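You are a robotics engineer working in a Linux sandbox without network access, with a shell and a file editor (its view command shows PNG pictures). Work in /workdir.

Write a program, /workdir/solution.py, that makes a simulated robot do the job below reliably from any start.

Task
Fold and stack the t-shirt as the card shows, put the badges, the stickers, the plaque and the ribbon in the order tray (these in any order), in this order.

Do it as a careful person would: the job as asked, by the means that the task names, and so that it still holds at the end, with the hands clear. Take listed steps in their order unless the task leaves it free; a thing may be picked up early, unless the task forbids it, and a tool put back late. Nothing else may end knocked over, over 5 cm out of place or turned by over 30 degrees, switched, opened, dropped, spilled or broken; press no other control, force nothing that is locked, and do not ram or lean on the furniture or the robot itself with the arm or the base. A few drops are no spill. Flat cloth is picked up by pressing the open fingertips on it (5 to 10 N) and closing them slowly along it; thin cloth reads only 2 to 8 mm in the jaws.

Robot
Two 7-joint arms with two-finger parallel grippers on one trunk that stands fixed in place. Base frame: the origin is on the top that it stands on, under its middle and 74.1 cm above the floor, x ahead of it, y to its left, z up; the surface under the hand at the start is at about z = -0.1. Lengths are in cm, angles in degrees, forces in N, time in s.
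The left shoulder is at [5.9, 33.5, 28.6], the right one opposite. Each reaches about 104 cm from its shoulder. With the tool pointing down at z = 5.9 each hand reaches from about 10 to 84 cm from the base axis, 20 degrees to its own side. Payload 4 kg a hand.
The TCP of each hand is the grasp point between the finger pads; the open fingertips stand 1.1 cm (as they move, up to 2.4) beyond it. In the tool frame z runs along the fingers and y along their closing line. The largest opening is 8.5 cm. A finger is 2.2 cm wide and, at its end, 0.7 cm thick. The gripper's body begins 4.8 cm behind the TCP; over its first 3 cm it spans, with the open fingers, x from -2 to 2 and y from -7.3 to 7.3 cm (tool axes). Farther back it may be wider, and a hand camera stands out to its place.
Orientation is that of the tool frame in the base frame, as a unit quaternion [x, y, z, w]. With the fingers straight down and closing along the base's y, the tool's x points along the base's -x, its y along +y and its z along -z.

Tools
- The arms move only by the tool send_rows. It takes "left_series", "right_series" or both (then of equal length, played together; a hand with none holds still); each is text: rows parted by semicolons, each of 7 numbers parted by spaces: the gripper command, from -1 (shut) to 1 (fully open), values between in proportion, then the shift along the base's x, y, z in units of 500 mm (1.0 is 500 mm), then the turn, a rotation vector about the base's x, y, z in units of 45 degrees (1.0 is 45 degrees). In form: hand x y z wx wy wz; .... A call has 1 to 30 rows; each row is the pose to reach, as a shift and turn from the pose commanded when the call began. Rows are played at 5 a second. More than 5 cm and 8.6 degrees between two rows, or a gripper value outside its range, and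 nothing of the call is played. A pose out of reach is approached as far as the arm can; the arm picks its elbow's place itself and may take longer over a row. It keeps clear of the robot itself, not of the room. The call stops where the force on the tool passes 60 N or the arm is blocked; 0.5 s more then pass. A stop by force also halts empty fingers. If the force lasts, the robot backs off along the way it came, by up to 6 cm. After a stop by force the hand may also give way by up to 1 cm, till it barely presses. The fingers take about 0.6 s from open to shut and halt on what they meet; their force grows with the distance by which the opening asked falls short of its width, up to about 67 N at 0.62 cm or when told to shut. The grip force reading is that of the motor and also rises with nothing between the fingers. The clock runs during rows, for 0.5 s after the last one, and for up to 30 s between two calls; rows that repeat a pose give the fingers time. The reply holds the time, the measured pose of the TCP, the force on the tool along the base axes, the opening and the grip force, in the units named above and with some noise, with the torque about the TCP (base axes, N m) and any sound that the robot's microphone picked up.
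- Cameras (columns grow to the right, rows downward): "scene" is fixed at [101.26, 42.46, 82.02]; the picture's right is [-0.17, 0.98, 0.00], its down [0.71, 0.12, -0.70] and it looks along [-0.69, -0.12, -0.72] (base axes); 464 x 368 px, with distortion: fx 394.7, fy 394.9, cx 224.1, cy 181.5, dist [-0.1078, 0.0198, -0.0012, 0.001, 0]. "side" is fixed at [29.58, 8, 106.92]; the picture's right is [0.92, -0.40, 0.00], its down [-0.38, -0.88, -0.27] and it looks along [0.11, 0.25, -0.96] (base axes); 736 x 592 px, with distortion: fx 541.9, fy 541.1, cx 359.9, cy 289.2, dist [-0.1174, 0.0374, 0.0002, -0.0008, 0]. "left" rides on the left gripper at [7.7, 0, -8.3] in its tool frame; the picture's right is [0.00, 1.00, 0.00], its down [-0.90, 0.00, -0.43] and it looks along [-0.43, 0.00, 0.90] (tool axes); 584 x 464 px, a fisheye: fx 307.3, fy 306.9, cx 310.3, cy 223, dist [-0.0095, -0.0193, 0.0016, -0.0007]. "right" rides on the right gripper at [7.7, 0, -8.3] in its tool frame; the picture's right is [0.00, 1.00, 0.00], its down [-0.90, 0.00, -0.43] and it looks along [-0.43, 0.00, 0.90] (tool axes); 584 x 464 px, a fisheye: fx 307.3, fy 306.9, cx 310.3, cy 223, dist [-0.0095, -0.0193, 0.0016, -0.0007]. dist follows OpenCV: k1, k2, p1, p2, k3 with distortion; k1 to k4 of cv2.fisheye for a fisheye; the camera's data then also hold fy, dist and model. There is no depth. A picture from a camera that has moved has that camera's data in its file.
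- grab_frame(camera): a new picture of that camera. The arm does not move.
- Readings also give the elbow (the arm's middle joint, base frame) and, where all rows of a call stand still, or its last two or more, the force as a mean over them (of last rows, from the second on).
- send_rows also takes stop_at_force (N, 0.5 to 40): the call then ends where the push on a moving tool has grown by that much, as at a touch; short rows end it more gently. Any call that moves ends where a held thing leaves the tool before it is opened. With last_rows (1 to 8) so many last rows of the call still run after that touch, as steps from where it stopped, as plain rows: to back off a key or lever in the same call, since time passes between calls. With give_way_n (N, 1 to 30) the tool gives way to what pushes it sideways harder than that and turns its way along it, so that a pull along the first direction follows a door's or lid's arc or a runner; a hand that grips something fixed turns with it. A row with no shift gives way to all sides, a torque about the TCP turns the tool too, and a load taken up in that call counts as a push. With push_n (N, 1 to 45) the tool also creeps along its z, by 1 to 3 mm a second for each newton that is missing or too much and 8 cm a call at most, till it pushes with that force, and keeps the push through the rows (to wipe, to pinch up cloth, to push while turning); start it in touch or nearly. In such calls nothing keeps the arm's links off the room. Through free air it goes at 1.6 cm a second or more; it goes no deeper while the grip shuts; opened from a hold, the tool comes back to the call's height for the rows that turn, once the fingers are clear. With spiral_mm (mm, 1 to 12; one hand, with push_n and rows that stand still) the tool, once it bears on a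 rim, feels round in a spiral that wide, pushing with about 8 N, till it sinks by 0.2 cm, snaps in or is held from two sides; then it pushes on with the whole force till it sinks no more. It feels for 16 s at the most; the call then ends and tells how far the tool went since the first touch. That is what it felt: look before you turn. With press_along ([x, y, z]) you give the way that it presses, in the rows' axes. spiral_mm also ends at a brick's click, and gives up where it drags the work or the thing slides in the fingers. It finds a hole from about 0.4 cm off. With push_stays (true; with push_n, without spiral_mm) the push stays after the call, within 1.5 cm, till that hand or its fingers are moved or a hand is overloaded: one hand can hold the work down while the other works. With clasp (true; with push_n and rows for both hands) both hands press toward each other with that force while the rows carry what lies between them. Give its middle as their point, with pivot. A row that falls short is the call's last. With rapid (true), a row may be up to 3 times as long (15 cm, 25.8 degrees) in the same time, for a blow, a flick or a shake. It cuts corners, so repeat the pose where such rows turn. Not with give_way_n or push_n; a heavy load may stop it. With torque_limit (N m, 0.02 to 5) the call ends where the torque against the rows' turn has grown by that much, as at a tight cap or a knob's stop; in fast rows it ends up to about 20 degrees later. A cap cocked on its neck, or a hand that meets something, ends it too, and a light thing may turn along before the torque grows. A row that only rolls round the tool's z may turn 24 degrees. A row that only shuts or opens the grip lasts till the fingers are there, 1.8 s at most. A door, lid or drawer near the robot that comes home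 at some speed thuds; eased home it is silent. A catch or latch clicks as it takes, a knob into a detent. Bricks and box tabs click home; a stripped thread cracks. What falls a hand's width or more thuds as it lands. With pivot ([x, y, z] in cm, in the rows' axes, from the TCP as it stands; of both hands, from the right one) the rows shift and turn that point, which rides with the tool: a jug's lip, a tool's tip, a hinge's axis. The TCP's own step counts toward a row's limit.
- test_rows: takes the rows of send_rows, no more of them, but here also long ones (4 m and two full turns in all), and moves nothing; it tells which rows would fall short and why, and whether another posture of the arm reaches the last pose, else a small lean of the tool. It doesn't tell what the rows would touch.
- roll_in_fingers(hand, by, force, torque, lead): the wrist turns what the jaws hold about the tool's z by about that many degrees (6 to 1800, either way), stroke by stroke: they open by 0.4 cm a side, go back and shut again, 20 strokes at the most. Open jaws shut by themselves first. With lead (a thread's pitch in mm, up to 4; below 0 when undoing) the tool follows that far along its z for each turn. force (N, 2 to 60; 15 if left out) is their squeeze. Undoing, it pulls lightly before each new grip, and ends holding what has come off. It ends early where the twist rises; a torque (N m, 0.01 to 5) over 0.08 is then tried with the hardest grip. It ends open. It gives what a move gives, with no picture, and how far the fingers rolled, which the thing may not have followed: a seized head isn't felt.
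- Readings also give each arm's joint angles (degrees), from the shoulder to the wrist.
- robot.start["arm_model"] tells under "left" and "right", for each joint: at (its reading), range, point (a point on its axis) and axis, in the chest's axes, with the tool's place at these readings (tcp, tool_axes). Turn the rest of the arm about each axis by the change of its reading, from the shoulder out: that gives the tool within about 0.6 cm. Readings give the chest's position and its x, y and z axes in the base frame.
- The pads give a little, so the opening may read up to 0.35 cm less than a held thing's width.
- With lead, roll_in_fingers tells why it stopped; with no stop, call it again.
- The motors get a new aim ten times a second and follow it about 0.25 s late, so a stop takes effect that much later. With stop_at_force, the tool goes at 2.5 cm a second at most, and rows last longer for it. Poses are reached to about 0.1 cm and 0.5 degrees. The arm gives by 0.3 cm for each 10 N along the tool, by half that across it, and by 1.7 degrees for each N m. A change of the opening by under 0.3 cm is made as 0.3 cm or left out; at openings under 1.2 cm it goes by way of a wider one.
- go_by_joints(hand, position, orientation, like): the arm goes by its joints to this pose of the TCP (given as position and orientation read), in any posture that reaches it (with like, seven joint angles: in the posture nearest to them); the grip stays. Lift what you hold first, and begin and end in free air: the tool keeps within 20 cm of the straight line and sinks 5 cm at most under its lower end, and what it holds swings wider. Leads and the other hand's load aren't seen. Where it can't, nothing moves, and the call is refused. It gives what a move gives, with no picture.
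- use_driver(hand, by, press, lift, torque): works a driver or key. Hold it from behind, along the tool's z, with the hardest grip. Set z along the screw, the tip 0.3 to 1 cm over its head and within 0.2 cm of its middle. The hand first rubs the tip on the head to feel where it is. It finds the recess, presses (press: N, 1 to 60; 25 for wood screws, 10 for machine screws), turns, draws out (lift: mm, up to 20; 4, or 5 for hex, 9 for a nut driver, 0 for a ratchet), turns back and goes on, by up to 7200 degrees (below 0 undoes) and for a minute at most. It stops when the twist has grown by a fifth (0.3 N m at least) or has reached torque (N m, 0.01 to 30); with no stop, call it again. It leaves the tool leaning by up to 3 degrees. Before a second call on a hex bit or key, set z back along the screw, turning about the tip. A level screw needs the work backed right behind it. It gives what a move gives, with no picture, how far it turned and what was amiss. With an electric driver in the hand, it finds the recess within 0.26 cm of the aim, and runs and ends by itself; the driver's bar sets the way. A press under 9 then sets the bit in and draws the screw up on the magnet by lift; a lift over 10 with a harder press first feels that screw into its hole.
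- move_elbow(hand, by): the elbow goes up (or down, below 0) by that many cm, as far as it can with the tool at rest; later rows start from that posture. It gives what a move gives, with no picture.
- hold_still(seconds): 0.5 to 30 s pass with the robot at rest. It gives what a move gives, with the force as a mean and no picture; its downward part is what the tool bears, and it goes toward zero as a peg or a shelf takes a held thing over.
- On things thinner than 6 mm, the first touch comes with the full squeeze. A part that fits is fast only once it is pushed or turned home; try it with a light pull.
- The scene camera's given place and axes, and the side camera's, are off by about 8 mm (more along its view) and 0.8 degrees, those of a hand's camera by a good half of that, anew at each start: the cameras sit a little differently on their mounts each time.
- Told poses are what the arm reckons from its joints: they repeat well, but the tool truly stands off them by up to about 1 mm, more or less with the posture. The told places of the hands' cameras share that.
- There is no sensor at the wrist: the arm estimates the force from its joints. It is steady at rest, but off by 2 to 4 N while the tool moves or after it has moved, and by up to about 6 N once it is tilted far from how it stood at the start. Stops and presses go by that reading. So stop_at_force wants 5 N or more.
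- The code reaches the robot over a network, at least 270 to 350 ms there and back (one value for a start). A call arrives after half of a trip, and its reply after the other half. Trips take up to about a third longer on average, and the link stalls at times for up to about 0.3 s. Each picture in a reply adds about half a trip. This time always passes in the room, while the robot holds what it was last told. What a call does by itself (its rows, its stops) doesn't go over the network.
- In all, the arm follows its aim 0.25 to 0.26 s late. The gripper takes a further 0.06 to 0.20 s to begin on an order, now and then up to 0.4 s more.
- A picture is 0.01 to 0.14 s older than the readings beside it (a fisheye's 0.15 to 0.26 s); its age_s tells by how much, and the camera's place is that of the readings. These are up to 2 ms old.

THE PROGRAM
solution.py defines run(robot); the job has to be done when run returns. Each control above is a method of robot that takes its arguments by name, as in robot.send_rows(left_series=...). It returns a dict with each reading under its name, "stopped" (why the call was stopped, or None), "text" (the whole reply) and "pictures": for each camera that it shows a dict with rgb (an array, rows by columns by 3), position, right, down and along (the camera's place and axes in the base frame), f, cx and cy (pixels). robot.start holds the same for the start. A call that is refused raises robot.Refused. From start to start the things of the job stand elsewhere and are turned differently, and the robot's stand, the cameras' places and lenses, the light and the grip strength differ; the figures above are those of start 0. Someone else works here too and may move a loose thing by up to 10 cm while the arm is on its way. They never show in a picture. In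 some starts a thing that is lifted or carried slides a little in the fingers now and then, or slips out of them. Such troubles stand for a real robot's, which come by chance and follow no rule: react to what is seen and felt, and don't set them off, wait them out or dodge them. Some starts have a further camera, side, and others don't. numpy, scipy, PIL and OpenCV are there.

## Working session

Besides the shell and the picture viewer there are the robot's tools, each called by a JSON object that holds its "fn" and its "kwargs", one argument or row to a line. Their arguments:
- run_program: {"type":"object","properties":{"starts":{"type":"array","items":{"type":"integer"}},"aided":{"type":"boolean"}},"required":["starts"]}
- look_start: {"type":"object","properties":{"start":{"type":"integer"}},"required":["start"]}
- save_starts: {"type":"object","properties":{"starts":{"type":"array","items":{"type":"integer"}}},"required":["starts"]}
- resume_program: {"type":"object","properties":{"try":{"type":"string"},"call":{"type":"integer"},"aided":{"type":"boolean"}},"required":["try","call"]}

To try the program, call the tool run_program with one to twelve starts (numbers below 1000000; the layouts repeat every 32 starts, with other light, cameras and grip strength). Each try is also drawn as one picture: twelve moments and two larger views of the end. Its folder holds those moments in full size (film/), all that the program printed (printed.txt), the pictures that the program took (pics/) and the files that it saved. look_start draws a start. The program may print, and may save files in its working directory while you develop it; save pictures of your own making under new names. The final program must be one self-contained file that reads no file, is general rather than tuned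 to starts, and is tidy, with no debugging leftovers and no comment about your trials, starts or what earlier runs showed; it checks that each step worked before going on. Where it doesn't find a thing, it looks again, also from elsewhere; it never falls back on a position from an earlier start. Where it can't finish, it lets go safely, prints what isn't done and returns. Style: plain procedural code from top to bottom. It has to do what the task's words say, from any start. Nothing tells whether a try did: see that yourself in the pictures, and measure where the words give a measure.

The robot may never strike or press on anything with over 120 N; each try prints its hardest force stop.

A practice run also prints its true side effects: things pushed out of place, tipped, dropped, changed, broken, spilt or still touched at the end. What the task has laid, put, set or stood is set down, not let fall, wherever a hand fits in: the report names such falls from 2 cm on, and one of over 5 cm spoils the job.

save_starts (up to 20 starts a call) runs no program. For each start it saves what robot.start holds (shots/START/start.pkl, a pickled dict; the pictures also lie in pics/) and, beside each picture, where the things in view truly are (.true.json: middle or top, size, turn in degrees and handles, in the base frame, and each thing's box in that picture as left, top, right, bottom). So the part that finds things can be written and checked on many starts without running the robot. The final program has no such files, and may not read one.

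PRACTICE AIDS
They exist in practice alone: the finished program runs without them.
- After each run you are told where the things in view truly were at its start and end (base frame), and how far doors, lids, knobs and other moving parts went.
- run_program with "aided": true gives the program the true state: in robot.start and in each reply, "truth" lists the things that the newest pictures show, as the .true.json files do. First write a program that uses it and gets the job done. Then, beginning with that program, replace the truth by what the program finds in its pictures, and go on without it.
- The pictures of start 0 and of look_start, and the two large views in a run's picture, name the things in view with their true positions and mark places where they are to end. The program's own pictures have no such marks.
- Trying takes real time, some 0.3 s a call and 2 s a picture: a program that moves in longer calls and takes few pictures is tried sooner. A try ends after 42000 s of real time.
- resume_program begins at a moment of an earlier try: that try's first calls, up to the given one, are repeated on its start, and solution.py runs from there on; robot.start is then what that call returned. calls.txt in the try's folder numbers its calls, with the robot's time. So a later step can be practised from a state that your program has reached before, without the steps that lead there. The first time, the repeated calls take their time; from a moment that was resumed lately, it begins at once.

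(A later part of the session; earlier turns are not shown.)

```bash
cd /workdir/dev && cat p1.py p6.py dbg.py
```

```text
"""Folds the t-shirt, lays it on its pile and then puts the four small things into the order tray.

Lengths are in cm and angles in degrees, in the base frame. A pose is the 4 x 4 matrix of the tool's axes
at the point between the shut fingertips.
"""
import contextlib
import itertools

import cv2
import numpy as np
from scipy import ndimage, optimize
from scipy.spatial import cKDTree
from scipy.spatial.transform import Rotation

HANDS = ("left", "right")
UP = np.array([0.0, 0.0, 1.0])
TCP_TO_TIP = 2.4
FULLY_OPEN = 8.5
HOVER = 13.0

# Balls (x, y, z, radius) that cover a hand, in the tool's axes, and the radii of all balls of an arm.
HAND_BALLS = np.array([
    [0, 0, -2.8, 1.7], [0, 3.7, -7.5, 2.7], [0, -3.7, -7.5, 2.7], [0, 0, -12, 4.7], [0, 0, -17.5, 4.2],
    [0, 0, -22.5, 4.2], [0, 0, -27.5, 4.3], [6.9, 0, -11.3, 2.8], [5.2, 2.2, -18, 3.0], [5.2, -2.2, -18, 3.0]])
RADII = np.r_[4.9, 4.9, 4.9, 4.9, 5.3, 5.3, 4.8, 4.6, 4.4, 4.3, 4.6, 4.6, HAND_BALLS[:, 3]]
MARGIN = 3.0
UNWORKABLE = 50  # the cost of a stroke in which an arm touches something
LIMIT_MARGINS = np.array([20, 12, 20, 8, 20, 8, 14])

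arms = {}
now = {"joints": {}, "pose": {}, "opening": dict.fromkeys(HANDS, FULLY_OPEN)}
room = {}


class Trouble(Exception):
    """A step did not go as planned."""


def unit(v):
    return v / np.linalg.norm(v, axis=-1, keepdims=True)


def heading(v):
    return np.degrees(np.arctan2(v[..., 1], v[..., 0]))


def toward(angle):
    angle = np.radians(angle)
    return np.stack([np.cos(angle), np.sin(angle), 0 * angle], -1)


def wrap(angle):
    return (angle + 180) % 360 - 180


def other(hand):
    return "left" if hand == "right" else "right"


def right_of(direction):
    return np.cross(direction, UP)


def on_table(point, height=0.0):
    return point * [1, 1, 0] + UP * (room["table"] + height)


def pose_from(axes, place):
    return np.r_[np.c_[axes, place], [[0, 0, 0, 1]]]


# ---------------------------------------------------------------- the arms and what is in their way

def spheres(centres, radius, margin=MARGIN):
    """Obstacles are rows of x, y, z, radius and the gap that an arm should keep from them."""
    centres = np.asarray(centres, float)
    sizes = [np.broadcast_to(size, centres.shape[:-1])[..., None] for size in (radius, margin)]
    return np.concatenate([centres] + sizes, -1)


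def half_space(point, normal, margin=MARGIN):
    return spheres([point - 1e5 * normal], 1e5, margin)


def read_arms(start):
    chest, turn = np.array(start["chest position"]), np.array(start["chest axes"])
    fixed = [spheres([[0, 0, 1], [0, 0, 6], [-7, 0, 6]], [5.0, 4.4, 5.0], 2.0), spheres(np.linspace([-1, 0, 9], [-22, 0, 92], 22), 2.3)]
    for hand in HANDS:
        model = start["arm_model"][hand]
        points, axes = chest + model["point"] @ turn, unit(model["axis"] @ turn)
        twists = np.zeros((7, 4, 4))
        twists[:, :3, :3] = np.cross(np.eye(3), axes[:, None])
        twists[:, :3, 3] = np.cross(points, axes)
        tool_axes = Rotation.from_matrix((model["tool_axes"] @ turn).T).as_matrix()
        tip = chest + model["tcp"] @ turn + TCP_TO_TIP * tool_axes[:, 2]
        shoulder, elbow, wrist = points[1::2]
        balls = np.r_[shoulder + np.outer([0.37, 0.53, 0.68, 0.83], elbow - shoulder), elbow + np.outer([-2.3, 2.3], axes[3]),
                      elbow + np.outer([0.22, 0.42, 0.62, 0.81], wrist - elbow), wrist + np.outer([-1.7, 1.7], axes[5]),
                      tip + HAND_BALLS[:, :3] @ tool_axes.T]
        foot = points[0] * [1, 1, 0]
        fixed += [spheres(foot + np.outer([2, 7, 12, 17, 22], UP), 4.9), spheres([foot + UP * shoulder[2]], 7.5)]
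        arms[hand] = {"at": np.array(model["at"]), "range": np.array(model["range"]).T, "twists": twists, "foot": foot,
                      "sense": np.sign(axes[0, 2]), "tool": pose_from(tool_axes, tip), "balls": np.c_[balls, np.ones(len(balls))],
                      "links": np.r_[1, 2, 2, 2, 2, 2, 3, 3, 4, 4, 4, 4, [6] * len(HAND_BALLS)]}
    room.update(table=0.0, obstacles={"robot": np.concatenate(fixed)})


def forward(hand, joints):
    """Poses and ball centres for an array (..., 7) of joint angles."""
    arm = arms[hand]
    angles = np.radians(joints - arm["at"])[..., None, None]
    links = np.eye(4) + np.sin(angles) * arm["twists"] + (1 - np.cos(angles)) * (arm["twists"] @ arm["twists"])
    for k in range(1, 7):
        links[..., k, :, :] = links[..., k - 1, :, :] @ links[..., k, :, :]
    return links[..., 6, :, :] @ arm["tool"], np.einsum("...bij,bj->...bi", links[..., arm["links"], :3, :], arm["balls"])


def nearest(balls, others=None, floor=0.0):
    """The obstacle that each ball comes nearest to: the room, the table raised by floor, or the other arm's balls."""
    around = np.concatenate(list(room["obstacles"].values()) + [half_space(on_table(UP, floor), UP, 1.0)])
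    around = np.broadcast_to(around, balls.shape[:-2] + around.shape)
    if others is not None:
        around = np.concatenate([around, spheres(np.broadcast_to(others, balls.shape), RADII)], -2)
    centres = np.swapaxes(around[..., :3], -1, -2)
    distance = np.sqrt(np.abs((balls ** 2).sum(-1)[..., None] + (centres ** 2).sum(-2)[..., None, :] - 2 * balls @ centres))
    leeway = (distance - RADII[:, None] - around[..., None, :, 3]) / around[..., None, :, 4]
    return np.take_along_axis(around, leeway.argmin(-1)[..., None], -2)


def closeness(balls, near):
    """For each ball: 0 with the wished gap to its obstacle or more, 1 where they touch."""
    return np.maximum(1 - (np.linalg.norm(balls - near[..., :3], axis=-1) - RADII - near[..., 3]) / near[..., 4], 0)


def tightness(hand, joints, other_joints, floor=0.0):
    balls = forward(hand, joints)[1]
    return closeness(balls, nearest(balls, forward(other(hand), other_joints)[1], floor)).max(-1)


# ---------------------------------------------------------------- planning strokes

def station(tip, closing, lean=0 * UP, twist=40, tilt=35, level=False):
    """A row of a track: the fingertips' place, the heading of the jaws' closing line, the way that the wrist should
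    lean (a vector, in degrees), how many degrees each may easily be off, and whether the closing line must keep its slope."""
    return np.r_[tip, closing, lean[:2], 57 / twist, 57 / tilt, 30 * level]


def fill_in(tracks):
    """Adds stations to tracks of equal length until they lie close. Also returns the indices of the given ones."""
    tracks = np.array(tracks)
    change = np.diff(tracks, axis=1)
    steps = np.maximum(np.linalg.norm(change[..., :3], axis=-1) / 14, np.linalg.norm(change[..., 3:6], axis=-1) / 35)
    marks = np.r_[0, np.cumsum(np.floor(steps.max(0)) + 1)].astype(int)
    blend = np.array([np.interp(np.arange(marks[-1] + 1), marks, row) for row in np.eye(len(marks))])
    return blend.T @ tracks, marks


def halved(series):
    """Series (tries, stations, values) with a further station in the middle of each step."""
    doubled = np.repeat(series, 2, axis=1)
    return (doubled[:, 1:] + doubled[:, :-1]) / 2


def wished_axes(track):
    """The tool's x and z axes that a track asks for."""
    flat = track.reshape(-1, track.shape[-1])
    lean = Rotation.from_rotvec(np.c_[-flat[:, 5], flat[:, 4], 0 * flat[:, 0]], degrees=True)
    return [lean.apply(axis).reshape(track.shape[:-1] + (3,)) for axis in (toward(flat[:, 3] + 90), -UP)]


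def first_guesses(hand, track):
    """Pairs of a track, with the jaws either way round, and rough joint angles, for each winding of the wrist."""
    reach = (track[:, :3] - arms[hand]["foot"]) * [1, 1, 0]
    far = np.interp(np.linalg.norm(reach, axis=1), [55, 75], [0, 1])
    reach[:, 0] += far * np.maximum(40 - reach[:, 0], 0)  # a long reach passes in front of the other arm
    bearing = np.degrees(np.unwrap(np.radians(heading(reach))))
    guesses = []
    for half_turns in range(-5, 6):
        turned = track + 180 * half_turns * np.eye(9)[3]
        roll = turned[:, 3] + 90 - bearing
        if abs(roll.max() + roll.min()) / 2 < 165:
            joints = [0, 25, 0, 95, 0, 55, 0] + np.outer(far, [0, 35, 0, -50, 0, 0, 0])
            joints[:, [0, 6]] = arms[hand]["sense"] * np.c_[bearing, roll]
            guesses.append((turned, joints))
    return guesses


def improve(hand, track, joints, others, stride):
    """One Gauss-Newton step on joint angles (tries, stations, 7). Returns them and each try's cost before the step.
    From station to station the joints change as little as they can, because that is how the arm follows rows."""
    nudged = joints + 0.01 * np.eye(8, 7, -1)[:, None, None]
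    poses, balls = forward(hand, nudged)
    poses = poses[..., :3, :]
    x, z = wished_axes(track)
    low, high = arms[hand]["range"]
    misfit = np.concatenate([
        4 * (poses[..., 3] - track[..., :3]), (poses[..., 0] - x) * track[..., 6:7], (poses[..., 2] - z) * track[..., 7:8],
        (poses[..., 2, 1:2] - np.cross(z, x)[..., 2:]) * track[..., 8:], 5 * closeness(balls, nearest(balls[0], others)) ** 1.5,
        5 * np.maximum(1 - np.minimum(nudged - low, high - nudged) / LIMIT_MARGINS, 0) ** 1.5,
        nudged[..., [2, 4]] / 120, np.maximum(1 - nudged[..., [3, 5]] / [35, 15], 0) * [3, 1]], -1)
    slopes = np.moveaxis(misfit[1:] - misfit[0], 0, -2) / 0.01
    motion = np.moveaxis((poses[1:] - poses[0]) * [30, 30, 30, 1], 0, 2).reshape(joints.shape + (12,))
    swivel = np.linalg.eigh(motion @ np.swapaxes(motion, -1, -2))[1][..., 0]
    swivel = unit(swivel[:, 1:] + swivel[:, :-1] * np.sign((swivel[:, 1:] * swivel[:, :-1]).sum(-1))[..., None])
    springs = np.eye(7) / 70 ** 2 + swivel[..., None] * swivel[..., None, :] / np.clip(stride / 3, 0.4, 2) ** 2
    tries, count = joints.shape[:2]
    steps, chain = np.diff(joints, axis=1), np.diff(np.eye(count), axis=0)
    pulls = (springs @ steps[..., None])[..., 0]
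    stiffness = np.einsum("kmn,tkij->tminj", chain[:, :, None] * chain[:, None], springs, optimize=True)
    for k in range(count):
        stiffness[:, k, :, k] += slopes[:, k] @ np.swapaxes(slopes[:, k], -1, -2) + np.eye(7) * 0.02 / stride
    gradient = (slopes @ misfit[0][..., None])[..., 0] + chain.T @ pulls
    change = np.linalg.solve(stiffness.reshape(tries, 7 * count, -1), gradient.reshape(tries, -1, 1)).reshape(joints.shape)
    cost = (misfit[0] ** 2).sum(-1)
    cost[:, 1:] += (pulls * steps).sum(-1)
    return joints - change / np.maximum(np.abs(change).max(-1, keepdims=True) / stride, 1), cost.max(1)


def plan(tracks, hands=HANDS, finely=True):
    """Plans a stroke along one track, or along two at once, with whichever hands suit best.
    Returns its cost and, for each hand, which track it takes, its joint angles and its poses."""
    tracks, marks = fill_in(tracks)
    alone = {}
    for hand in hands:
        guesses = [(k,) + guess for k, track in enumerate(tracks) for guess in first_guesses(hand, track)]
        index, turned, joints = (np.array(column) for column in zip(*guesses))
        upright = forward(other(hand), np.zeros(7))[1]
        for stride in np.geomspace(12, 5, 14):
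            joints, cost = improve(hand, turned, joints, upright, stride)
        alone[hand] = [(hand,) + option for option in zip(cost, index, turned, joints)]
    if len(tracks) == 1:
        teams = [(option,) for hand in hands for option in alone[hand]]
        extra = [np.abs(team[0][4][0] - now["joints"][team[0][0]]).max() / 400 for team in teams]
    else:
        teams = [(a, b) for a in alone["left"] for b in alone["right"] if a[2] != b[2]]
        extra = [4 * (tightness("left", a[4], b[4]) ** 2).mean() for a, b in teams]
    order = np.argsort([sum(min(option[1], 15 + np.log1p(option[1])) for option in team) + more for team, more in zip(teams, extra)])
    teams = [teams[k] for k in order[:3 if len(tracks) == 2 else 1]]
    members = {options[0][0]: options for options in zip(*teams)}
    turned, joints = ({h: np.array([option[k] for option in members[h]]) for h in members} for k in (3, 4))
    if finely:
        turned, joints, marks = {h: halved(turned[h]) for h in members}, {h: halved(joints[h]) for h in members}, 2 * marks
    cost = {}
    for stride in np.geomspace(12, 0.5, 8 * len(tracks)):
        for h in members:
            others = forward(other(h), joints[other(h)])[1] if len(tracks) == 2 else None
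            joints[h], cost[h] = improve(h, turned[h], joints[h], others, stride)
    if finely:
        passing = {h: forward(h, halved(halved(joints[h])))[1] for h in members}
        for h, balls in passing.items():
            tight = closeness(balls, nearest(balls, passing.get(other(h)))).max((1, 2))
            cost[h] = np.maximum(cost[h], UNWORKABLE * tight ** 5)
    best = np.argmin(sum(cost.values()))
    stroke = {"cost": max(c[best] for c in cost.values()), "marks": marks, "index": {}, "joints": {}, "poses": {}}
    for h in members:
        poses = forward(h, joints[h][best])[0]
        poses[:, :3, 3] = turned[h][best, :, :3]
        stroke["index"][h], stroke["joints"][h], stroke["poses"][h] = int(members[h][best][2]), joints[h][best], poses
    return stroke


# ---------------------------------------------------------------- moving

def measured_pose(hand):
    axes = Rotation.from_quat(now["reply"][hand + "_orientation"]).as_matrix()
    return pose_from(axes, now["reply"][hand + "_position"] + TCP_TO_TIP * axes[:, 2])


def turn_between(a, b):
    return Rotation.from_matrix(b[..., :3, :3] @ a[:3, :3].T).as_rotvec(degrees=True)


def part_way(a, b, share):
    axes = Rotation.from_rotvec(share * turn_between(a, b), degrees=True).as_matrix() @ a[:3, :3]
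    return pose_from(axes, a[:3, 3] + share * (b - a)[:3, 3])


def shifted(pose, by):
    return pose_from(pose[:3, :3], pose[:3, 3] + by)


def take_in(reply, aims):
    """Notes a reply and the poses that are now commanded. Returns whether the hands reached their aims."""
    now["reply"] = reply
    arrived = not reply.get("stopped")
    for hand in HANDS:
        now["joints"][hand] = np.array(reply[hand + "_joint angles"], float)
        pose = measured_pose(hand)
        aim = aims.get(hand, now["pose"].get(hand, pose))
        off = max(np.linalg.norm(pose[:3, 3] - aim[:3, 3]), np.linalg.norm(turn_between(pose, aim)) / 3)
        now["pose"][hand] = aim if off < 0.9 and not reply.get("stopped") else pose
        arrived = arrived and off < 2
    return arrived


def move(robot, ways, pace=4.6, **options):
    """Takes one or both hands through equally long lists of (pose, opening), at most pace cm a row."""
    tcp = lambda poses: poses[..., :3, 3] - TCP_TO_TIP * poses[..., :3, 2]
    rows = {h: [(now["pose"][h], now["opening"][h])] for h in ways}
    legs = list(zip(*ways.values()))
    for ends, most in zip(legs, np.broadcast_to(pace, len(legs))):
        starts = [rows[h][-1] for h in ways]
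        steps = 1 + int(max(max(np.linalg.norm(tcp(b[0]) - tcp(a[0])) / most, np.linalg.norm(turn_between(a[0], b[0])) / 7.9)
                            for a, b in zip(starts, ends)))
        for h, (a, was), (b, opening) in zip(ways, starts, ends):
            rows[h] += [(part_way(a, b, share), was + share * (opening - was)) for share in np.arange(1, steps + 1) / steps]
    for first in range(1, len(rows[next(iter(ways))]), 30):
        series, aims = {}, {}
        for h in ways:
            poses, openings = (np.array(column) for column in zip(*rows[h][first:first + 30]))
            table = np.c_[np.clip(2 * openings / FULLY_OPEN - 1, -1, 1), (tcp(poses) - tcp(now["pose"][h])) / 50,
                          turn_between(now["pose"][h], poses) / 45]
            series[h + "_series"] = ";".join(" ".join(f"{value:.5f}" for value in row) for row in table)
            aims[h], now["opening"][h] = poses[-1], openings[-1]
        if not take_in(robot.send_rows(**series, **options), aims):
            if now["reply"]["stopped"] and "stop_at_force" in options:
                return
            raise Trouble(now["reply"]["stopped"] or "an arm fell short of its aim")


def move_past(robot, ways, pace=4.6):
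    """Like move, but a step that the arms cannot quite reach is left out, unless it is the last."""
    while True:
        try:
            return move(robot, ways, pace)
        except Trouble:
            gaps = sum(np.array([np.linalg.norm((pose - now["pose"][h])[:3, 3]) for pose, _ in way]) for h, way in ways.items())
            ways = {h: way[np.argmin(gaps) + 1:] for h, way in ways.items()}
            if now["reply"]["stopped"] or not any(ways.values()):
                raise


def find_route(hand, start, goal, other_joints):
    """Corners of a free way through the joint angles, well above the table; None where none is found.
    Two trees of free ways grow from both ends toward the same random aims until they meet."""
    along = lambda a, b: tightness(hand, np.linspace(a, b, 30), other_joints, HOVER - 1.5)
    direct = along(start, goal)
    if direct[-1] > 0.95:
        return None
    if direct.max() < max(direct[0] + 0.1, direct[-1] + 0.1, 0.3):
        return [goal]
    dice, (low, high) = np.random.default_rng(0), arms[hand]["range"]
    trees = [[([end], max(tight + 0.1, 0.3))] for end, tight in ((start, direct[0]), (goal, direct[-1]))]
    for spread in np.linspace(0.5, 2, 120):
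        shares = (dice.uniform(-0.5, 1.5, (10, 1)) + 0.4 * dice.normal(size=(10, 7))).clip(0, 1)
        stray = spread * dice.normal(size=(10, 7)) * dice.uniform(size=(10, 1)) * [30, 25, 15, 25, 15, 25, 30]
        aims, arrived = np.clip(start + shares * (goal - start) + stray, low + 12, high - 12), [{}, {}]
        for tree, ways in zip(trees, arrived):
            tips = np.array([way[-1] for way, _ in tree])
            nearby = np.linalg.norm((tips[:, None] - aims) * [4, 4, 3, 3, 2, 2, 1], axis=-1).argmin(0)
            for k, tight in enumerate(along(tips[nearby], aims).T):
                way, allowed = tree[nearby[k]]
                free = np.argmax(np.r_[tight, np.inf] > allowed)
                if free == len(tight):
                    ways[k] = way + [aims[k]]
                    tree.append((ways[k], np.clip(tight[-1] + 0.1, 0.3, allowed)))
                elif free > 3:
                    tree.append((way + [way[-1] + (aims[k] - way[-1]) * 0.7 * free / len(tight)], allowed))
        routes = [way + arrived[1][k][-2::-1] for k, way in arrived[0].items() if k in arrived[1]]
        if routes:
            route = min(routes, key=lambda way: np.abs(np.diff(way, axis=0)).max(1).sum())
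            for k in range(len(route) - 2, 0, -1):
                if along(route[k - 1], route[k + 1]).max() < 0.3:
                    del route[k]
            return route[1:]
    return None


def go(robot, hand, joints, splits=2):
    """Takes an arm straight through its joint angles. Where the robot declines that: in halves, and at last by rows."""
    pose = forward(hand, joints)[0]
    try:
        reply = robot.go_by_joints(hand=hand, position=(pose[:3, 3] - TCP_TO_TIP * pose[:3, 2]).tolist(),
                                   orientation=Rotation.from_matrix(pose[:3, :3]).as_quat().tolist(), like=joints.tolist())
    except robot.Refused:
        if splits:
            for part in ((now["joints"][hand] + joints) / 2, joints):
                go(robot, hand, part, splits - 1)
        else:
            move(robot, {hand: [(step, now["opening"][hand]) for step in forward(hand, np.linspace(now["joints"][hand], joints, 5))[0][1:]]})
        return
    if not take_in(reply, {hand: pose}):
        raise Trouble(reply["stopped"] or "an arm fell short of its aim")


def parking(hand, busy, away_from):
    """Joint angles at which an arm is clear of the other arm's (busy) and out of the view down on a place."""
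    here = now["joints"][hand]
    bent = [(-12, 128, 64), (5, 112, 63), (-8, 100, 88), (22, 92, 66), (-25, 100, 100)]
    options = np.array([here] + [[turn, a, 0, b, 0, c, roll] for turn in range(-130, 131, 13) for a, b, c in bent
                                 for roll in (np.clip(here[6], -120, 120), 0)])
    balls, others = forward(hand, options)[1], forward(other(hand), busy)[1]
    apart = (np.linalg.norm(balls[:, :, None] - others.reshape(-1, 3), axis=-1) - RADII[:, None] - np.tile(RADII, len(busy))).min((1, 2))
    tight = closeness(balls, nearest(balls, None, HOVER - 1.5) * [1, 1, 1, 1, 2]).max(1)
    over = np.linalg.norm((balls - away_from)[:, 10:, :2], axis=-1).min(1)
    passing = forward(hand, np.linspace(here, options, 6))[1]
    barred = closeness(passing, nearest(passing)).max((0, 2))
    cost = 100 * tight ** 2 + 2 * barred ** 2 + 5 * np.maximum(8 - apart, 0) + np.maximum(32 - over, 0) + np.abs(options - here).max(1) / 20
    return options[np.argmin(cost)]


def travel(robot, goals):
    """Takes empty hands through free air to their goals (joint angles), one after the other."""
    goals = [(h, joints) for h, joints in goals.items() if np.abs(joints - now["joints"][h]).max() > 0.5]
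    orders = list(itertools.permutations(goals))
    if len(goals) == 2:
        orders += [(None,) + order for order in orders]
    for order in orders:
        at, legs = dict(now["joints"]), []
        for step in order:
            if step is None:
                first, goal = order[1]
                step = other(first), parking(other(first), np.linspace(at[first], goal, 6), forward(first, goal)[0][:3, 3])
            route = find_route(step[0], at[step[0]], step[1], at[other(step[0])])
            if route is None:
                break
            at[step[0]] = step[1]
            legs += [(step[0], corner) for corner in route]
        else:
            for hand, corner in legs:
                go(robot, hand, corner)
            return
    raise Trouble("there is no free way for the arms")


def get_ready(robot, stroke, keep_in_view=None):
    """Brings the hands to where a stroke begins; a hand that has no part in it moves out of the way."""
    if stroke["cost"] > UNWORKABLE:
        raise Trouble("the arms cannot reach there")
    goals = {h: joints[0] for h, joints in stroke["joints"].items()}
    if len(goals) == 1:
        (hand, joints), = stroke["joints"].items()
        place = stroke["poses"][hand][0, :3, 3] if keep_in_view is None else keep_in_view
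        goals = {other(hand): parking(other(hand), joints, place), **goals}
    travel(robot, goals)




# ---------------------------------------------------------------- the job

def run(robot):
    read_arms(robot.start)
    take_in(robot.start, {})
    to_do = ["folding the t-shirt", "stacking it neatly", "filling the order tray"]
    try:
        survey(robot)
        feel_table(robot)
        keep_off(ITEMS + ("tray", "pile"))
        pile = measure_pile(robot)
        forwards = lay_out(robot, pile)
        forwards = fold_sides(robot, forwards, pile)
        fold_hem(robot, forwards, pile)
        to_do.remove("folding the t-shirt")
        stack(robot, forwards, pile)
        if neaten(robot, pile):
            to_do.remove("stacking it neatly")
        keep_off(())
        fill_tray(robot)
        to_do.remove("filling the order tray")
    except (Trouble, robot.Refused) as trouble:
        print("Stopped:", trouble)
        with contextlib.suppress(Trouble, robot.Refused):
            free_hands(robot)
    print("Not done: " + ", ".join(to_do) if to_do else "The t-shirt is on its pile and the four things are in the order tray.")
import re, os, sys, time, builtins, pickle, traceback
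NUM = int(re.findall(r'start(\d+)', os.getcwd())[-1]) if 'start' in os.getcwd() else 0
LOG = open('log.txt', 'w'); T0 = time.time(); KEPT = []
np.set_printoptions(precision=1, suppress=True, linewidth=170)
def print(*a, **k):
    if str(a[0]).startswith(('Stopped', 'Trying')): show('TROUBLE ' + str(a[1])); builtins.print(' < '.join(f.name for f in traceback.extract_tb(a[1].__traceback__)[::-1]), file=LOG)
    builtins.print(*a, file=LOG, flush=True, **k)
def show(tag=''):
    r = now['reply']
    print(f"[{time.time()-T0:.0f}s t={r['time']}] {tag}", *[f"{h[0]}: {measured_pose(h)[:3, 3]} Fz{r[h+'_ft_force'][2]} w{r[h+'_width']} g{r[h+'_gripper_force']}" for h in HANDS], (r.get('stopped') or '')[:70])
    if tag.startswith('TROUBLE'): print(*[now['joints'][h] for h in HANDS], re.findall(r'\(row.*?\)', r['text'])[:2])
def hook(after):
    name = after.__name__[1:]; f = globals()[name]
    def wrapped(*a, **k):
        r = f(*a, **k)
        try: after(r, sys._getframe(1).f_code.co_name, sys._getframe(1).f_locals, *a, **k)
        except Exception: print('HOOK', traceback.format_exc()[-300:])
        return r
    globals()[name] = wrapped
def state(): return dict(things=dict(things), room=dict(room), mounts=dict(mounts), time=now['reply']['time'], pose=dict(now['pose']), looks=dict(looks), opening=dict(now['opening']))
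def keep(tag, views, at, way, **more):
    out = things.get({'end': 'pile', 'tray': 'tray'}.get(tag, 'shirt'))
    m = at + 22 * way; m[2] = room['table'] + {'end': 4.5, 'tray': 2.5}.get(tag, .5); g = grid_about(m, way, 28, .14)
    im = np.zeros(g.shape, 'uint8')
    for v in views[::-1]:
        px = pixels_of(v, g).astype('f'); ok = cv2.remap(v['clear'], px, None, 0) > 0
        im[ok] = cv2.remap(v['rgb'], px, None, 1)[ok]
    im = im[::-1, :, ::-1].copy()
    for p in out[::4]: cv2.circle(im, (int(((p - m) @ right_of(way) + 28) / .14), int((28 - (p - m) @ way) / .14)), 0, (255, 255, 255), -1)
    cv2.imwrite(f'k{len(KEPT):02d}_{tag}.png', im)
    KEPT.append(dict(tag=tag, views=[{k: x for k, x in v.items() if k not in ('hsv', 'grey')} for v in views], at=at, way=way, **state(), **more))
    pickle.dump(KEPT, open('kept.pkl', 'wb'))
    show(f'{tag} {np.array(box_of(out)[2:])}')
    for t in views[-1]['truth']:
        if t['name'] == 'green t-shirt': print('    truth', {k: v for k, v in t.items() if k not in ('name', 'box')})
def snap(robot, hand):
    r = robot.grab_frame(camera=hand); LAST[hand] = r['pictures'][hand]['rgb']
    return dict(view_of(r['pictures'][hand], hand), rgb=r['pictures'][hand]['rgb'], truth=r.get('truth', []))
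LAST = {}
@hook
def _look_at(views, caller, L, robot, name, *a):
    if name == 'shirt':
        way = L.get('forwards', room['back']); tag = {'shake_out': 'lay1', 'lay_out': 'lay2', 'fold_sides': 'side', 'fold_hem': 'hem' if len(a) > 1 else 'pull', 'stack': 'pull'}.get(caller, 'again')
        keep(tag, views, L['hem'] if 'hem' in L else box_of(things['shirt'])[0] - 22 * way, way, pile=L.get('pile'))
    if caller == 'look_at_stack': f = L['pile']['forwards']; keep('end', views, L['pile']['fold'] - 11 * f, f, pile=L['pile'])
    if name == 'tray' and all(map(in_tray, ITEMS)): keep('tray', views, box_of(things['tray'])[0] - 22 * room['back'], room['back'])
@hook
def _move(r, caller, L, robot, ways, *a, **k):
    if caller == 'move_past': L = sys._getframe(3).f_locals
    if 'scoop' in L:
        if ways is L['scoop']:
            s = L['stroke']; print('stroke cost %.1f' % s['cost'], s.get('choice', ''), *[np.degrees(np.arccos(-s['poses'][h][s['marks'], 2, 2])).round() for h in s['poses']]); show('pinched')
        if ways is L['carry']: show('carried')
        if ways is L['give_up']: show('TROUBLE gave up')
    if caller == 'grip_gently': h = L['hand']; print('   grip %.2f' % L['opening'], now['reply'][h + '_width'], now['reply'][h + '_gripper_force'])
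    if caller in ('lower', 'feel_table') and k: show(caller)
@hook
def _layers_left_behind(r, caller, L, *a):
    for h in HANDS: cv2.imwrite(f'{h[0]}_lift{len(KEPT)}.png', LAST[h][..., ::-1])
    show(f'lifted, left behind: {r}')
@hook
def _best_place(r, *a): print('place', r[0], ((heading(r[1]) - heading(room['back'])) % 360).round(), '%.0fs' % (time.time() - T0))
@hook
def _measure_pile(r, *a): print('pile', r['fold'], r['short'], (r['sun'] - r['fold']) @ np.array([r['forwards'], right_of(r['forwards'])]).T)
@hook
def _look_at_stack(r, c, L, robot, p): print('   off', r @ np.array([p['forwards'], right_of(p['forwards'])]).T)
@hook
def _item_stroke(s, caller, L, name, placed): print(name, *s['poses'], 'cost %.1f' % s['cost'], box_of(things[name])[0], np.array(box_of(things[name])[2:] + (s['size'], s['opening'])))
_go = go
def go(robot, hand, joints, splits=2):
    t, q = now['reply']['time'], now['joints'][hand]
    _go(robot, hand, joints, splits)
    e = np.abs(now['joints'][hand] - joints).max()
    if e > 6 or splits < 2: print('     go', hand, splits, 'by %.0f in %.1f s, off %.1f' % (np.abs(joints - q).max(), now['reply']['time'] - t, e))
run2 = run
def run(robot):
    try: run2(robot)
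    except Trouble as e: print('Stopped', e)
    except Exception: print(traceback.format_exc())
```

```bash
cd /workdir/dev && cat p2.py p3.py; cat ev.py; cat sv.sh; cat res.py; ls ../runs
```

```text
# ---------------------------------------------------------------- seeing

# A colour is a hue, how far it may be off, and the least saturation.
GREEN, BLUE, SUNNY = (132, 36, 0.26), (219, 22, 0.3), (40, 32, 0.35)
mounts = {hand: np.eye(4) for hand in HANDS}


def view_of(picture, hand):
    """A hand camera's picture with its colours evened out and a mask of what the robot itself does not hide."""
    f, cx, cy = picture["f"], picture["cx"], picture["cy"]
    rows, columns = np.indices(picture["rgb"].shape[:2])
    across, down = np.abs(columns - cx) / f, (rows - cy) / f
    fingers = down > np.where(across < 0.27, 0.52, np.maximum(0.1, 0.55 * across - 0.13)) * (now["opening"][hand] > 8)
    view = {"hand": hand, "lens": np.array([[f, 0, cx], [0, picture["fy"], cy], [0, 0, 1]]), "dist": np.array(picture["dist"], float),
            "told": pose_from(np.c_[picture["right"], picture["down"], picture["along"]], picture["position"]),
            "grey": cv2.cvtColor(picture["rgb"], cv2.COLOR_RGB2GRAY), "clear": np.uint8((np.hypot(across, down) < 1.02) & ~fingers)}
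    own, others = (spheres(forward(h, now["joints"][h])[1], RADII) for h in (hand, other(hand)))
    balls = np.r_[own[:-len(HAND_BALLS)], others, room["obstacles"]["robot"]]
    sizes = f * (balls[:, 3] + 1.5) / np.linalg.norm(balls[:, :3] - picture["position"], axis=1)
    for (column, row), size in zip(pixels_of(view, balls[:, :3]), sizes):
        cv2.circle(view["clear"], (int(column), int(row)), int(size), 0, -1)
    rgb = cv2.GaussianBlur(picture["rgb"].astype(np.float32), (0, 0), 0.7)
    for dull in (0.33, 0.2):
        plain = (view["clear"] > 0) & (cv2.cvtColor(rgb, cv2.COLOR_RGB2HSV)[..., 1] < dull)
        rgb *= 128 / np.median(np.r_[rgb[plain], [[128] * 3]], axis=0)
    view["hsv"] = cv2.cvtColor(rgb, cv2.COLOR_RGB2HSV)
    return view


def snap(robot, hand):
    return view_of(robot.grab_frame(camera=hand)["pictures"][hand], hand)


def pixels_of(view, points):
    camera = view["told"] @ mounts[view["hand"]]
    local = (points - camera[:3, 3]) @ camera[:3, :3]
    reach = np.linalg.norm(local[..., :2], axis=-1, keepdims=True) + 1e-9
    angle = np.arctan2(reach, local[..., 2:])
    bent = np.where(angle < 1.3, angle * np.polyval(np.r_[view["dist"][::-1], 1], angle ** 2), 100)
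    return local[..., :2] * bent / reach * view["lens"].diagonal()[:2] + view["lens"][:2, 2]


def coloured(view, colour):
    hue, saturation, value = cv2.split(view["hsv"])
    return (np.abs(wrap(hue - colour[0])) < colour[1]) & (saturation > colour[2]) & (value > 25)


def grid_about(middle, forwards, half, cell):
    """A level square of points; its first index runs along forwards, its second to the right of that."""
    steps = np.arange(-half, half, cell) + cell / 2
    return middle + steps[:, None, None] * forwards + steps[:, None] * right_of(forwards)


def shares(views, grid, colours):
    """For each colour, the share of the views that show it at each point; and which points are seen at all."""
    seen, shown = 0.0, 0.0
    for view in views:
        pixels = pixels_of(view, grid).astype(np.float32)
        sample = lambda mask: cv2.remap(np.float32(mask * view["clear"]), pixels, None, cv2.INTER_LINEAR)
        seen = seen + sample(np.ones(view["hsv"].shape[:2]))
        shown = shown + np.array([sample(coloured(view, colour)) for colour in colours])
    return shown / np.maximum(seen, max(len(views) / 4.5, 1)), seen > 0.99


def matched_rays(views):
    """For the marks that two views have in common: the numbers of both views and the rays in each camera's axes."""
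    sift, matcher, marks = cv2.SIFT_create(900, contrastThreshold=0.025), cv2.BFMatcher(), []
    for number, view in enumerate(views):
        keys, looks = sift.detectAndCompute(view["grey"], view["clear"])
        if len(keys) > 5:
            pixels = np.array([[key.pt for key in keys]]) - 0.25
            flat = cv2.fisheye.undistortPoints(pixels, view["lens"], view["dist"])[0]
            marks.append((number, unit(np.c_[flat, np.ones(len(flat))]), looks))
    numbers, rays = [], []
    for (i, rays_i, looks_i), (j, rays_j, looks_j) in itertools.combinations(marks, 2):
        for best, second in matcher.knnMatch(looks_i, looks_j, k=2):
            if best.distance < 0.75 * second.distance:
                numbers.append((i, j))
                rays.append((rays_i[best.queryIdx], rays_j[best.trainIdx]))
    if len(rays) < 50:
        raise Trouble("the pictures have too little in common")
    return np.array(numbers), np.array(rays)


def crossings(views, numbers, rays):
    """Where pairs of rays come closest, by what angle (radians) they miss, and whether they cross at a good angle."""
    cameras = np.array([view["told"] @ mounts[view["hand"]] for view in views])[numbers]
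    a, b = np.einsum("nkij,nkj->kni", cameras[..., :3, :3], rays)
    base, normal = cameras[:, 1, :3, 3] - cameras[:, 0, :3, 3], np.cross(a, b)
    sine = np.linalg.norm(normal, axis=1)
    depth_a, depth_b = ((np.cross(base, ray) * normal).sum(1) / sine ** 2 for ray in (b, a))
    miss = (base * normal).sum(1) / np.linalg.norm(np.c_[np.cross(base, a), np.cross(base, b)], axis=1)
    return cameras[:, 0, :3, 3] + depth_a[:, None] * a, miss, (np.minimum(depth_a, depth_b) > 12) & (sine > 0.12)


def calibrate(views):
    """Finds how the cameras truly sit on the hands. Returns the places of the marks that the views have in common."""
    numbers, rays = matched_rays(views)

    def misses(errors):
        for hand, error in zip(HANDS, errors.reshape(2, 6)):
            mounts[hand] = pose_from(Rotation.from_rotvec(error[:3], degrees=True).as_matrix(), error[3:])
        miss = crossings(views, numbers, rays)[1] / tolerance
        return np.r_[miss / np.hypot(1, miss), errors]

    errors = np.zeros(12)
    for tolerance in (0.02, 0.006, 0.002):
        errors = optimize.least_squares(misses, errors).x
    misses(errors)
    points, miss, sound = crossings(views, numbers, rays)
    return points[sound & (np.abs(miss) < 0.003)]


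# ---------------------------------------------------------------- finding the things

ITEMS = ("ribbon", "plaque", "stickers", "badges")  # by their hues, from purple through red to yellow
# For each thing: its colour, the least and the most area that it covers, and the height of its outline.
looks = {"shirt": (GREEN, 120, 2000, 0.4), "pile": (GREEN, 250, 900, 3.0), "tray": (BLUE, 200, 600, 3.1)}
things = {}
FOUR_SIDES, TWO_SIDES = (135, 45, -45, -135), (45, -45)


def patches(mask, grid):
    mask = cv2.morphologyEx(np.uint8(mask), cv2.MORPH_CLOSE, np.ones((3, 3)))
    return [grid[c[:, 0, 1], c[:, 0, 0]] for c in cv2.findContours(mask, cv2.RETR_EXTERNAL, cv2.CHAIN_APPROX_NONE)[0] if len(c) > 12]


def hull_of(outline):
    return cv2.convexHull(np.float32(outline[:, :2]))


def area_of(outline):
    return cv2.contourArea(hull_of(outline))


def distance_from(outline, points):
    """How far points lie outside the convex hull of an outline; below 0 inside."""
    corners = hull_of(outline)[:, 0]
    sides = unit(np.roll(corners, -1, 0) - corners)
    normals = np.c_[sides[:, 1], -sides[:, 0]]
    return (points[..., :2] @ normals.T - (normals * corners).sum(1)).max(-1)


def box_of(outline):
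    """Middle, direction of the long side, length and width of the tightest rectangle round an outline."""
    middle, sides, angle = cv2.minAreaRect(hull_of(outline))
    return on_table(np.r_[middle, 0]), toward(np.float64(angle + 90 * (sides[1] > sides[0]))), max(sides), min(sides)


def note_card(marks):
    """The card is the steep plane with the most marks. The arms keep off it and off whatever is behind it."""
    marks = marks[(marks[:, 2] > 3) & (marks[:, 2] < 45) & (np.linalg.norm(marks, axis=1) < 130)]
    if len(marks) < 60:
        return
    a, b, c = marks[np.random.default_rng(0).integers(len(marks), size=(3, 400))]
    normals = unit(np.cross(b - a, c - a) + 1e-9)
    within = (np.abs(marks @ normals.T - (normals * a).sum(1)) < 0.6) & (np.abs(normals[:, 2]) < 0.55)
    marks = marks[within[:, within.sum(0).argmax()]]
    if len(marks) < 60:
        return
    marks = marks[cKDTree(marks).query(marks, 3)[0][:, -1] < 4]
    middle = marks.mean(0)
    normal = np.linalg.svd(marks - middle, full_matrices=False)[2][2]
    back = unit(normal * [1, 1, 0]) * np.sign(normal[:2] @ middle[:2])
    side, slope = right_of(back), UP - back * normal[2] / (normal @ back)
    across = (marks - middle) @ side
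    foot = middle - slope * middle[2] + np.outer(np.linspace(across.min() - 2, across.max() + 2, 12), side)
    room["back"], room["card"] = back, np.r_[foot - 2.5 * back, foot + 20 * back]
    room["obstacles"]["card"] = spheres(np.concatenate([foot + slope * z + 2.5 * back for z in np.linspace(2, 28, 7)]), 3.2)
    room["obstacles"]["wall"] = half_space(foot[0] + 32 * slope, -back, 4.0)


def note_things(views):
    """Picks the things out of the patches of colour on which the views agree."""
    grid = grid_about(on_table(25 * toward(0), 1.8), toward(0), 95, 0.4)
    within_reach = np.min([np.linalg.norm(grid - arms[hand]["foot"], axis=-1) for hand in HANDS], 0) < 92
    searched = within_reach & ((grid - room["card"][0]) @ room["back"] < 18) & (distance_from(room["card"], grid) > 0)

    def sized(mask, least, most):
        return [p for p in patches(mask & searched, grid) if least < area_of(p) < most and box_of(p)[2] < 3.6 * box_of(p)[3]]

    hues = np.arange(258, 425, 6)
    green, blue, *bright = shares(views, grid, [GREEN, BLUE] + [(hue, 9, 0.4) for hue in hues])[0]
    cloth, trays = sized(green > 0.6, *looks["shirt"][1:3]), sized(blue > 0.6, *looks["tray"][1:3])
    squareness = lambda p: area_of(p) / np.prod(box_of(p)[2:])
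    if len(cloth) < 2 or not trays:
        return
    things["pile"], things["tray"] = max(cloth, key=squareness), max(trays, key=squareness)
    things["shirt"] = max((p for p in cloth if p is not things["pile"]), key=area_of)
    small, chosen = [], []
    for hue, share in zip(hues, bright):
        for patch in sized(share > 0.55, 7, 45) + sized(share > 0.8, 7, 45):
            outside = distance_from(patch, grid)
            if box_of(patch)[2] < 9 and share[outside < 0].max() > 0.85 and share[np.abs(outside - 3) < 1].mean() < 0.22:
                small.append((share[outside < 0].sum(), hue, patch))
    for _, hue, patch in sorted(small, key=lambda entry: -entry[0]):
        if all(distance_from(taken, patch.mean(0)) > 0.5 for taken in cloth + [entry[1] for entry in chosen]):
            chosen.append((hue, patch))
    chosen.sort(key=lambda entry: sum(distance_from(things[name], entry[1].mean(0)) for name in ("pile", "tray")))
    if len(chosen) >= len(ITEMS):
        for name, (hue, patch) in zip(ITEMS, sorted(chosen[:len(ITEMS)], key=lambda entry: entry[0])):
            things[name], looks[name] = patch, ((hue, 15, 0.3), 9, 60, 2.5)


def keep_off(names):
    """Makes the rims of these things obstacles for the arms."""
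    rims = [on_table(things[name][::max(round(len(things[name]) / box_of(things[name])[2]), 1)], 2.4) for name in names]
    room["obstacles"]["things"] = spheres(np.concatenate(rims + [np.zeros((0, 3))]), 0.9, 2.0)


def plan_round(spot, closing, rolls, hands=HANDS, leans=np.zeros((4, 2))):
    """A stroke that rolls a hand above a spot, so that its camera looks from several sides."""
    strokes = [plan([[station(spot, closing + way * roll, lean, twist=60, tilt=20) for roll, lean in zip(rolls, leans)]], hands) for way in (1, -1)]
    effort = lambda stroke: stroke["cost"] + sum(np.abs(joints[0] - now["joints"][h]).max() for h, joints in stroke["joints"].items()) / 300
    return min(strokes, key=effort)


def look_round(robot, stroke):
    (hand, poses), = stroke["poses"].items()
    views = [snap(robot, hand)]
    for start, end in zip(stroke["marks"], stroke["marks"][1:]):
        move(robot, {hand: [(pose, FULLY_OPEN) for pose in poses[start + 1:end + 1]]})
        views.append(snap(robot, hand))
    return views


def survey(robot):
    """Looks all round with both hands, from further places if need be."""
    views = [snap(robot, hand) for hand in HANDS]
    between = np.mean([now["pose"][hand][1, 3] for hand in HANDS])
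    for ahead, aside, height in ((30, between, 36), (36, between / 3, 42), (28, 1.4 * between, 42)):
        rounds = {}
        for hand, sign in zip(HANDS, (1, -1)):
            spot, leans = np.array([ahead, aside + 19 * sign, height]), np.array([[0, 0], [-14, 0], [0, 0], [-8, -10 * sign]])
            stroke = plan_round(spot, heading(spot - arms[hand]["foot"]) + 90, FOUR_SIDES, [hand], leans)
            if stroke["cost"] < 10:
                rounds[hand] = stroke
        travel(robot, {hand: stroke["joints"][hand][0] for hand, stroke in rounds.items()})
        for stroke in rounds.values():
            views += look_round(robot, stroke)
        note_card(calibrate(views))
        if "card" in room:
            note_things(views)
        if ITEMS[0] in things:
            things["shirt"] = trace(views, "shirt")[0]
            return
    raise Trouble("not all things of the job are to be seen")


def open_hands(robot, hands=HANDS):
    ways = {hand: [(now["pose"][hand], FULLY_OPEN)] for hand in hands if now["opening"][hand] < FULLY_OPEN}
    if ways:
        move(robot, ways)


def trace(views, name, height=None):
    """A thing's outline near its last known place, or None; and whether all of it is seen."""
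    colour, least, most, usual = looks[name]
    last, _, length, _ = box_of(things[name])
    grid = grid_about(on_table(last, height or usual), toward(0), length / 2 + 16, 0.1 if name in ITEMS else 0.15)
    (share,), seen = shares(views, grid, [colour])
    found = [p for p in patches(share > min(0.5 + 0.03 * len(views), 0.75), grid) if least / 2 < area_of(p) < most]
    if name in ITEMS:
        found = [p for p in found if all(distance_from(things[n], p.mean(0)) > -0.5 for n in ITEMS + ("pile",) if n != name)]
    if not found:
        return None, False
    outline = min(found, key=lambda p: (np.linalg.norm(p.mean(0) - last) + 10) / area_of(p))
    rim = grid[seen & ~ndimage.binary_erosion(seen, iterations=2)]
    return outline, area_of(outline) > least and np.sum(cKDTree(rim).query(outline)[0] < 0.2) < 3


def look_at(robot, name, above, rolls=FOUR_SIDES, height=None):
    """Measures a thing's outline from above, with further looks until all of it is seen. Returns the views."""
    last, lengthwise, _, _ = box_of(things[name])
    views, aim = [], last
    open_hands(robot)
    for attempt in range(6):
        stroke = plan_round(on_table(aim, above), heading(lengthwise) + 45, rolls)
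        if stroke["cost"] < 20:
            get_ready(robot, stroke)
            views += look_round(robot, stroke)
        outline, whole = trace(views, name, height) if views else (None, False)
        if outline is None:
            views, aim, above = [], last + 10 * toward(137.0 * attempt), min(above + 6, 42)
        elif whole and np.linalg.norm(box_of(outline)[0] - aim) < above / 4 or attempt >= 2:
            things[name] = outline
            return views
        else:
            views, aim, rolls = [], box_of(outline)[0], FOUR_SIDES
    raise Trouble(f"the {name} cannot be found")


def has_moved(view, name, least_share):
    """Whether a view shows that a thing no longer lies where it was measured."""
    middle, _, length, _ = box_of(things[name])
    grid = grid_about(on_table(middle, looks[name][3]), toward(0), length / 2 + 4, 0.2)
    (shown,), seen = shares([view], grid, [(looks[name][0][0], 70 if name in ITEMS else 180, 0.15)])
    inside = seen & (distance_from(things[name], grid) < -0.3)
    return inside.sum() > 50 and shown[inside].mean() < least_share


def leeway_on_table(points):
    """How far points are from all that stands on the table, except the shirt. The table is known to reach
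    as far as things stand on it."""
    ring = toward(np.arange(0, 360, 30))
    standing = [things[name] for name in things if name != "shirt"] + [5.2 * ring] + [arms[h]["foot"] + 6.2 * ring for h in HANDS]
    axes = np.array([room["back"], -room["back"], right_of(room["back"]), -right_of(room["back"])])
    edges = (np.concatenate(standing + [room["card"][:12] + 6 * room["back"]]) @ axes.T).max(0)
    return np.min([(edges - points @ axes.T).min(-1) + 1] + [distance_from(p, points) for p in standing + [room["card"]]], 0)


def feel_table(robot):
    """Touches a bare spot near the shirt with shut fingers, to learn the table's height."""
    spots = grid_about(things["shirt"].mean(0), toward(0), 30, 2).reshape(-1, 3)
    bare = np.minimum(leeway_on_table(spots), distance_from(things["shirt"], spots))
    spot = spots[np.argmin(5 * np.maximum(9 - bare, 0) + np.linalg.norm(spots - 32 * toward(0), axis=1))]
    stroke = plan([[station(on_table(spot, height), 0, twist=200, tilt=5) for height in (HOVER + 3, 0)]])
    get_ready(robot, stroke)
    (hand, poses), = stroke["poses"].items()
    move(robot, {hand: [(shifted(poses[-1], 2 * UP), 0)]})
    move(robot, {hand: [(shifted(poses[-1], -2.5 * UP), 0)]}, pace=0.16, stop_at_force=7)
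    touched, pose, push = now["reply"]["stopped"], measured_pose(hand), now["reply"][hand + "_ft_force"][2]
    move(robot, {hand: [(shifted(pose, UP), 0), (poses[0], FULLY_OPEN)]})
    if not touched:
        raise Trouble("the table was not felt")
    room["table"] = pose[2, 3] - abs(pose[2, 0])
# ev.py run [starts]: close-ups + height maps of the finished stack, with the pile's outline; truth in the pile's frame
__name__='x'; exec(open('st.py').read()); import re,ast,os; I=int(os.environ.get('I',-1))
r=sys.argv[1]; SS=sys.argv[2:] or sorted((d.split('start')[-1] for d in glob.glob(f'/workdir/runs/{r}_start*')),key=int); ims=[];L=[]
for s in SS:
    try: k=[k for k in kept(r,s) if k['tag']=='end'][I]
    except Exception: continue
    f=k['way']; fold=k['at']+11*f; A=np.array([f,right_of(f),UP]); use(k)
    pile=kept(r,s)[0]['things']['pile']
    H,im=heights(k,fold+11*f,f,half=14,zs=np.arange(2,10,.2))
    im=cv2.resize(im,(420,420),interpolation=cv2.INTER_CUBIC); c=np.median(im[140:280,120:150,1]); im=np.clip((im*(130/c)-50)*1.6,0,255).astype('uint8')
    for p in ((pile-fold)@A.T)[::3]: cv2.circle(im,(int((p[1]+14)*15),int((25-p[0])*15)),0,(255,0,255),-1)
    c=H[50:240,60:220]; ims+=[im,hpic(H,4,9)]; L+=[s,'%.1f %.1f'%(np.median(c),np.percentile(c,99.5))]
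    m=re.findall(r"\] end.*\n\s+truth (.*)",open(f'/workdir/runs/{r}_start{s}/log.txt').read())
    if m:
        t=ast.literal_eval(m[I]); P=load(int(s)%32)[1].get('pileT')
        fm=lambda pts:' '.join('(%.1f,%.1f)'%tuple(p[:2]) for p in (np.array(pts)-fold)@A.T)
        print(s,'corners',fm(t['corners']),'neck',fm([t['neck']]),'hem',fm(t['own_corners'][:2]),'top %.1f'%(t['top_z']-room['table']))
cv2.imwrite('a.png',montage(ims,8,220,L))
# save a run's data, list its troubles
cd /workdir; for d in runs/$1_start*; do b=$(basename $d); mkdir -p data/$b; cp $d/kept.pkl $d/log.txt $d/calls.txt data/$b/ 2>/dev/null; done
grep -H -B1 -A1 -E 'TROUBLE|Traceback' runs/$1_start*/log.txt | sed 's/runs.....start//; s/.log.txt//' | cut -c1-230
def restore(robot, run='016', k=4):
    K = pickle.load(open(f'/workdir/data/{run}_start{NUM}/kept.pkl', 'rb'))
    read_arms(pickle.load(open(f'/workdir/shots/{NUM}/start.pkl', 'rb')))
    things.update(K[k]['things']); room.update(K[k]['room']); mounts.update(K[k]['mounts'])
    take_in(robot.start, {})
    for h in HANDS: now['opening'][h] = min(round(robot.start[h + '_width'] + .04, 1), 8.5)
    f = K[5]['way']
    return K[k]['way'], {'fold': K[5]['at'] + 11 * f, 'forwards': f, 'length': np.ptp(things['pile'] @ f), 'width': np.ptp(things['pile'] @ right_of(f)), 'height': 3.7}
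SHOTS = []
def shot(robot, tag, cams=HANDS):
    for c in cams:
        r = robot.grab_frame(camera=c); cv2.imwrite(f'q{len(SHOTS):02d}_{tag}_{c}.png', r['pictures'][c]['rgb'][..., ::-1]); SHOTS.append(0)
        t = tee(r)
    return t
004_start1
005_start1
005_start14
005_start20
005_start30
005_start5
005_start7
006_start1
006_start129
006_start161
006_start33
006_start65
006_start97
007_start1
007_start129
007_start161
007_start193
007_start225
007_start257
007_start289
007_start321
007_start33
007_start353
007_start65
007_start97
008_start107
008_start11
008_start139
008_start171
008_start43
008_start75
009_start107
009_start11
009_start139
009_start171
009_start203
009_start235
009_start267
009_start299
009_start331
009_start363
009_start43
009_start75
010_start11
010_start43
011_start0
011_start1
011_start10
011_start13
011_start18
011_start19
011_start21
011_start25
011_start26
011_start28
011_start4
011_start9
012_start11
012_start19
012_start26
012_start28
013_start11
013_start26
013_start28
014_start0
014_start1
014_start10
014_start11
014_start13
014_start18
014_start19
014_start21
014_start25
014_start26
014_start28
014_start4
015_start19
016_start0
016_start1
016_start10
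016_start13
016_start14
016_start16
016_start19
016_start2
016_start20
016_start26
016_start8
016_start9
017_start13
018_start13
019_start13
020_start13
021_start0
021_start1
021_start10
021_start13
021_start14
021_start16
021_start19
021_start2
021_start20
021_start26
021_start4
021_start8
022_start11
022_start12
022_start15
022_start23
022_start24
022_start27
022_start29
022_start3
022_start31
022_start5
022_start6
022_start7
023_start0
023_start1
023_start11
023_start12
023_start14
023_start18
023_start20
023_start25
023_start26
023_start28
023_start8
023_start9
024_start1
024_start12
024_start15
024_start27
024_start5
025_start35
025_start36
025_start37
025_start39
025_start427
025_start44
025_start47
025_start50
025_start57
025_start58
025_start59
025_start62
026_start34
026_start36
026_start37
026_start38
026_start427
026_start44
026_start47
026_start50
026_start51
026_start56
026_start57
026_start59
027_start32
027_start385
027_start40
027_start41
027_start45
027_start459
027_start60
027_start68
027_start71
027_start76
027_start82
027_start89
028_start1
028_start27
028_start33
028_start37
028_start385
028_start5
028_start59
028_start65
029_start1
029_start27
029_start33
029_start37
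029_start449
029_start5
```

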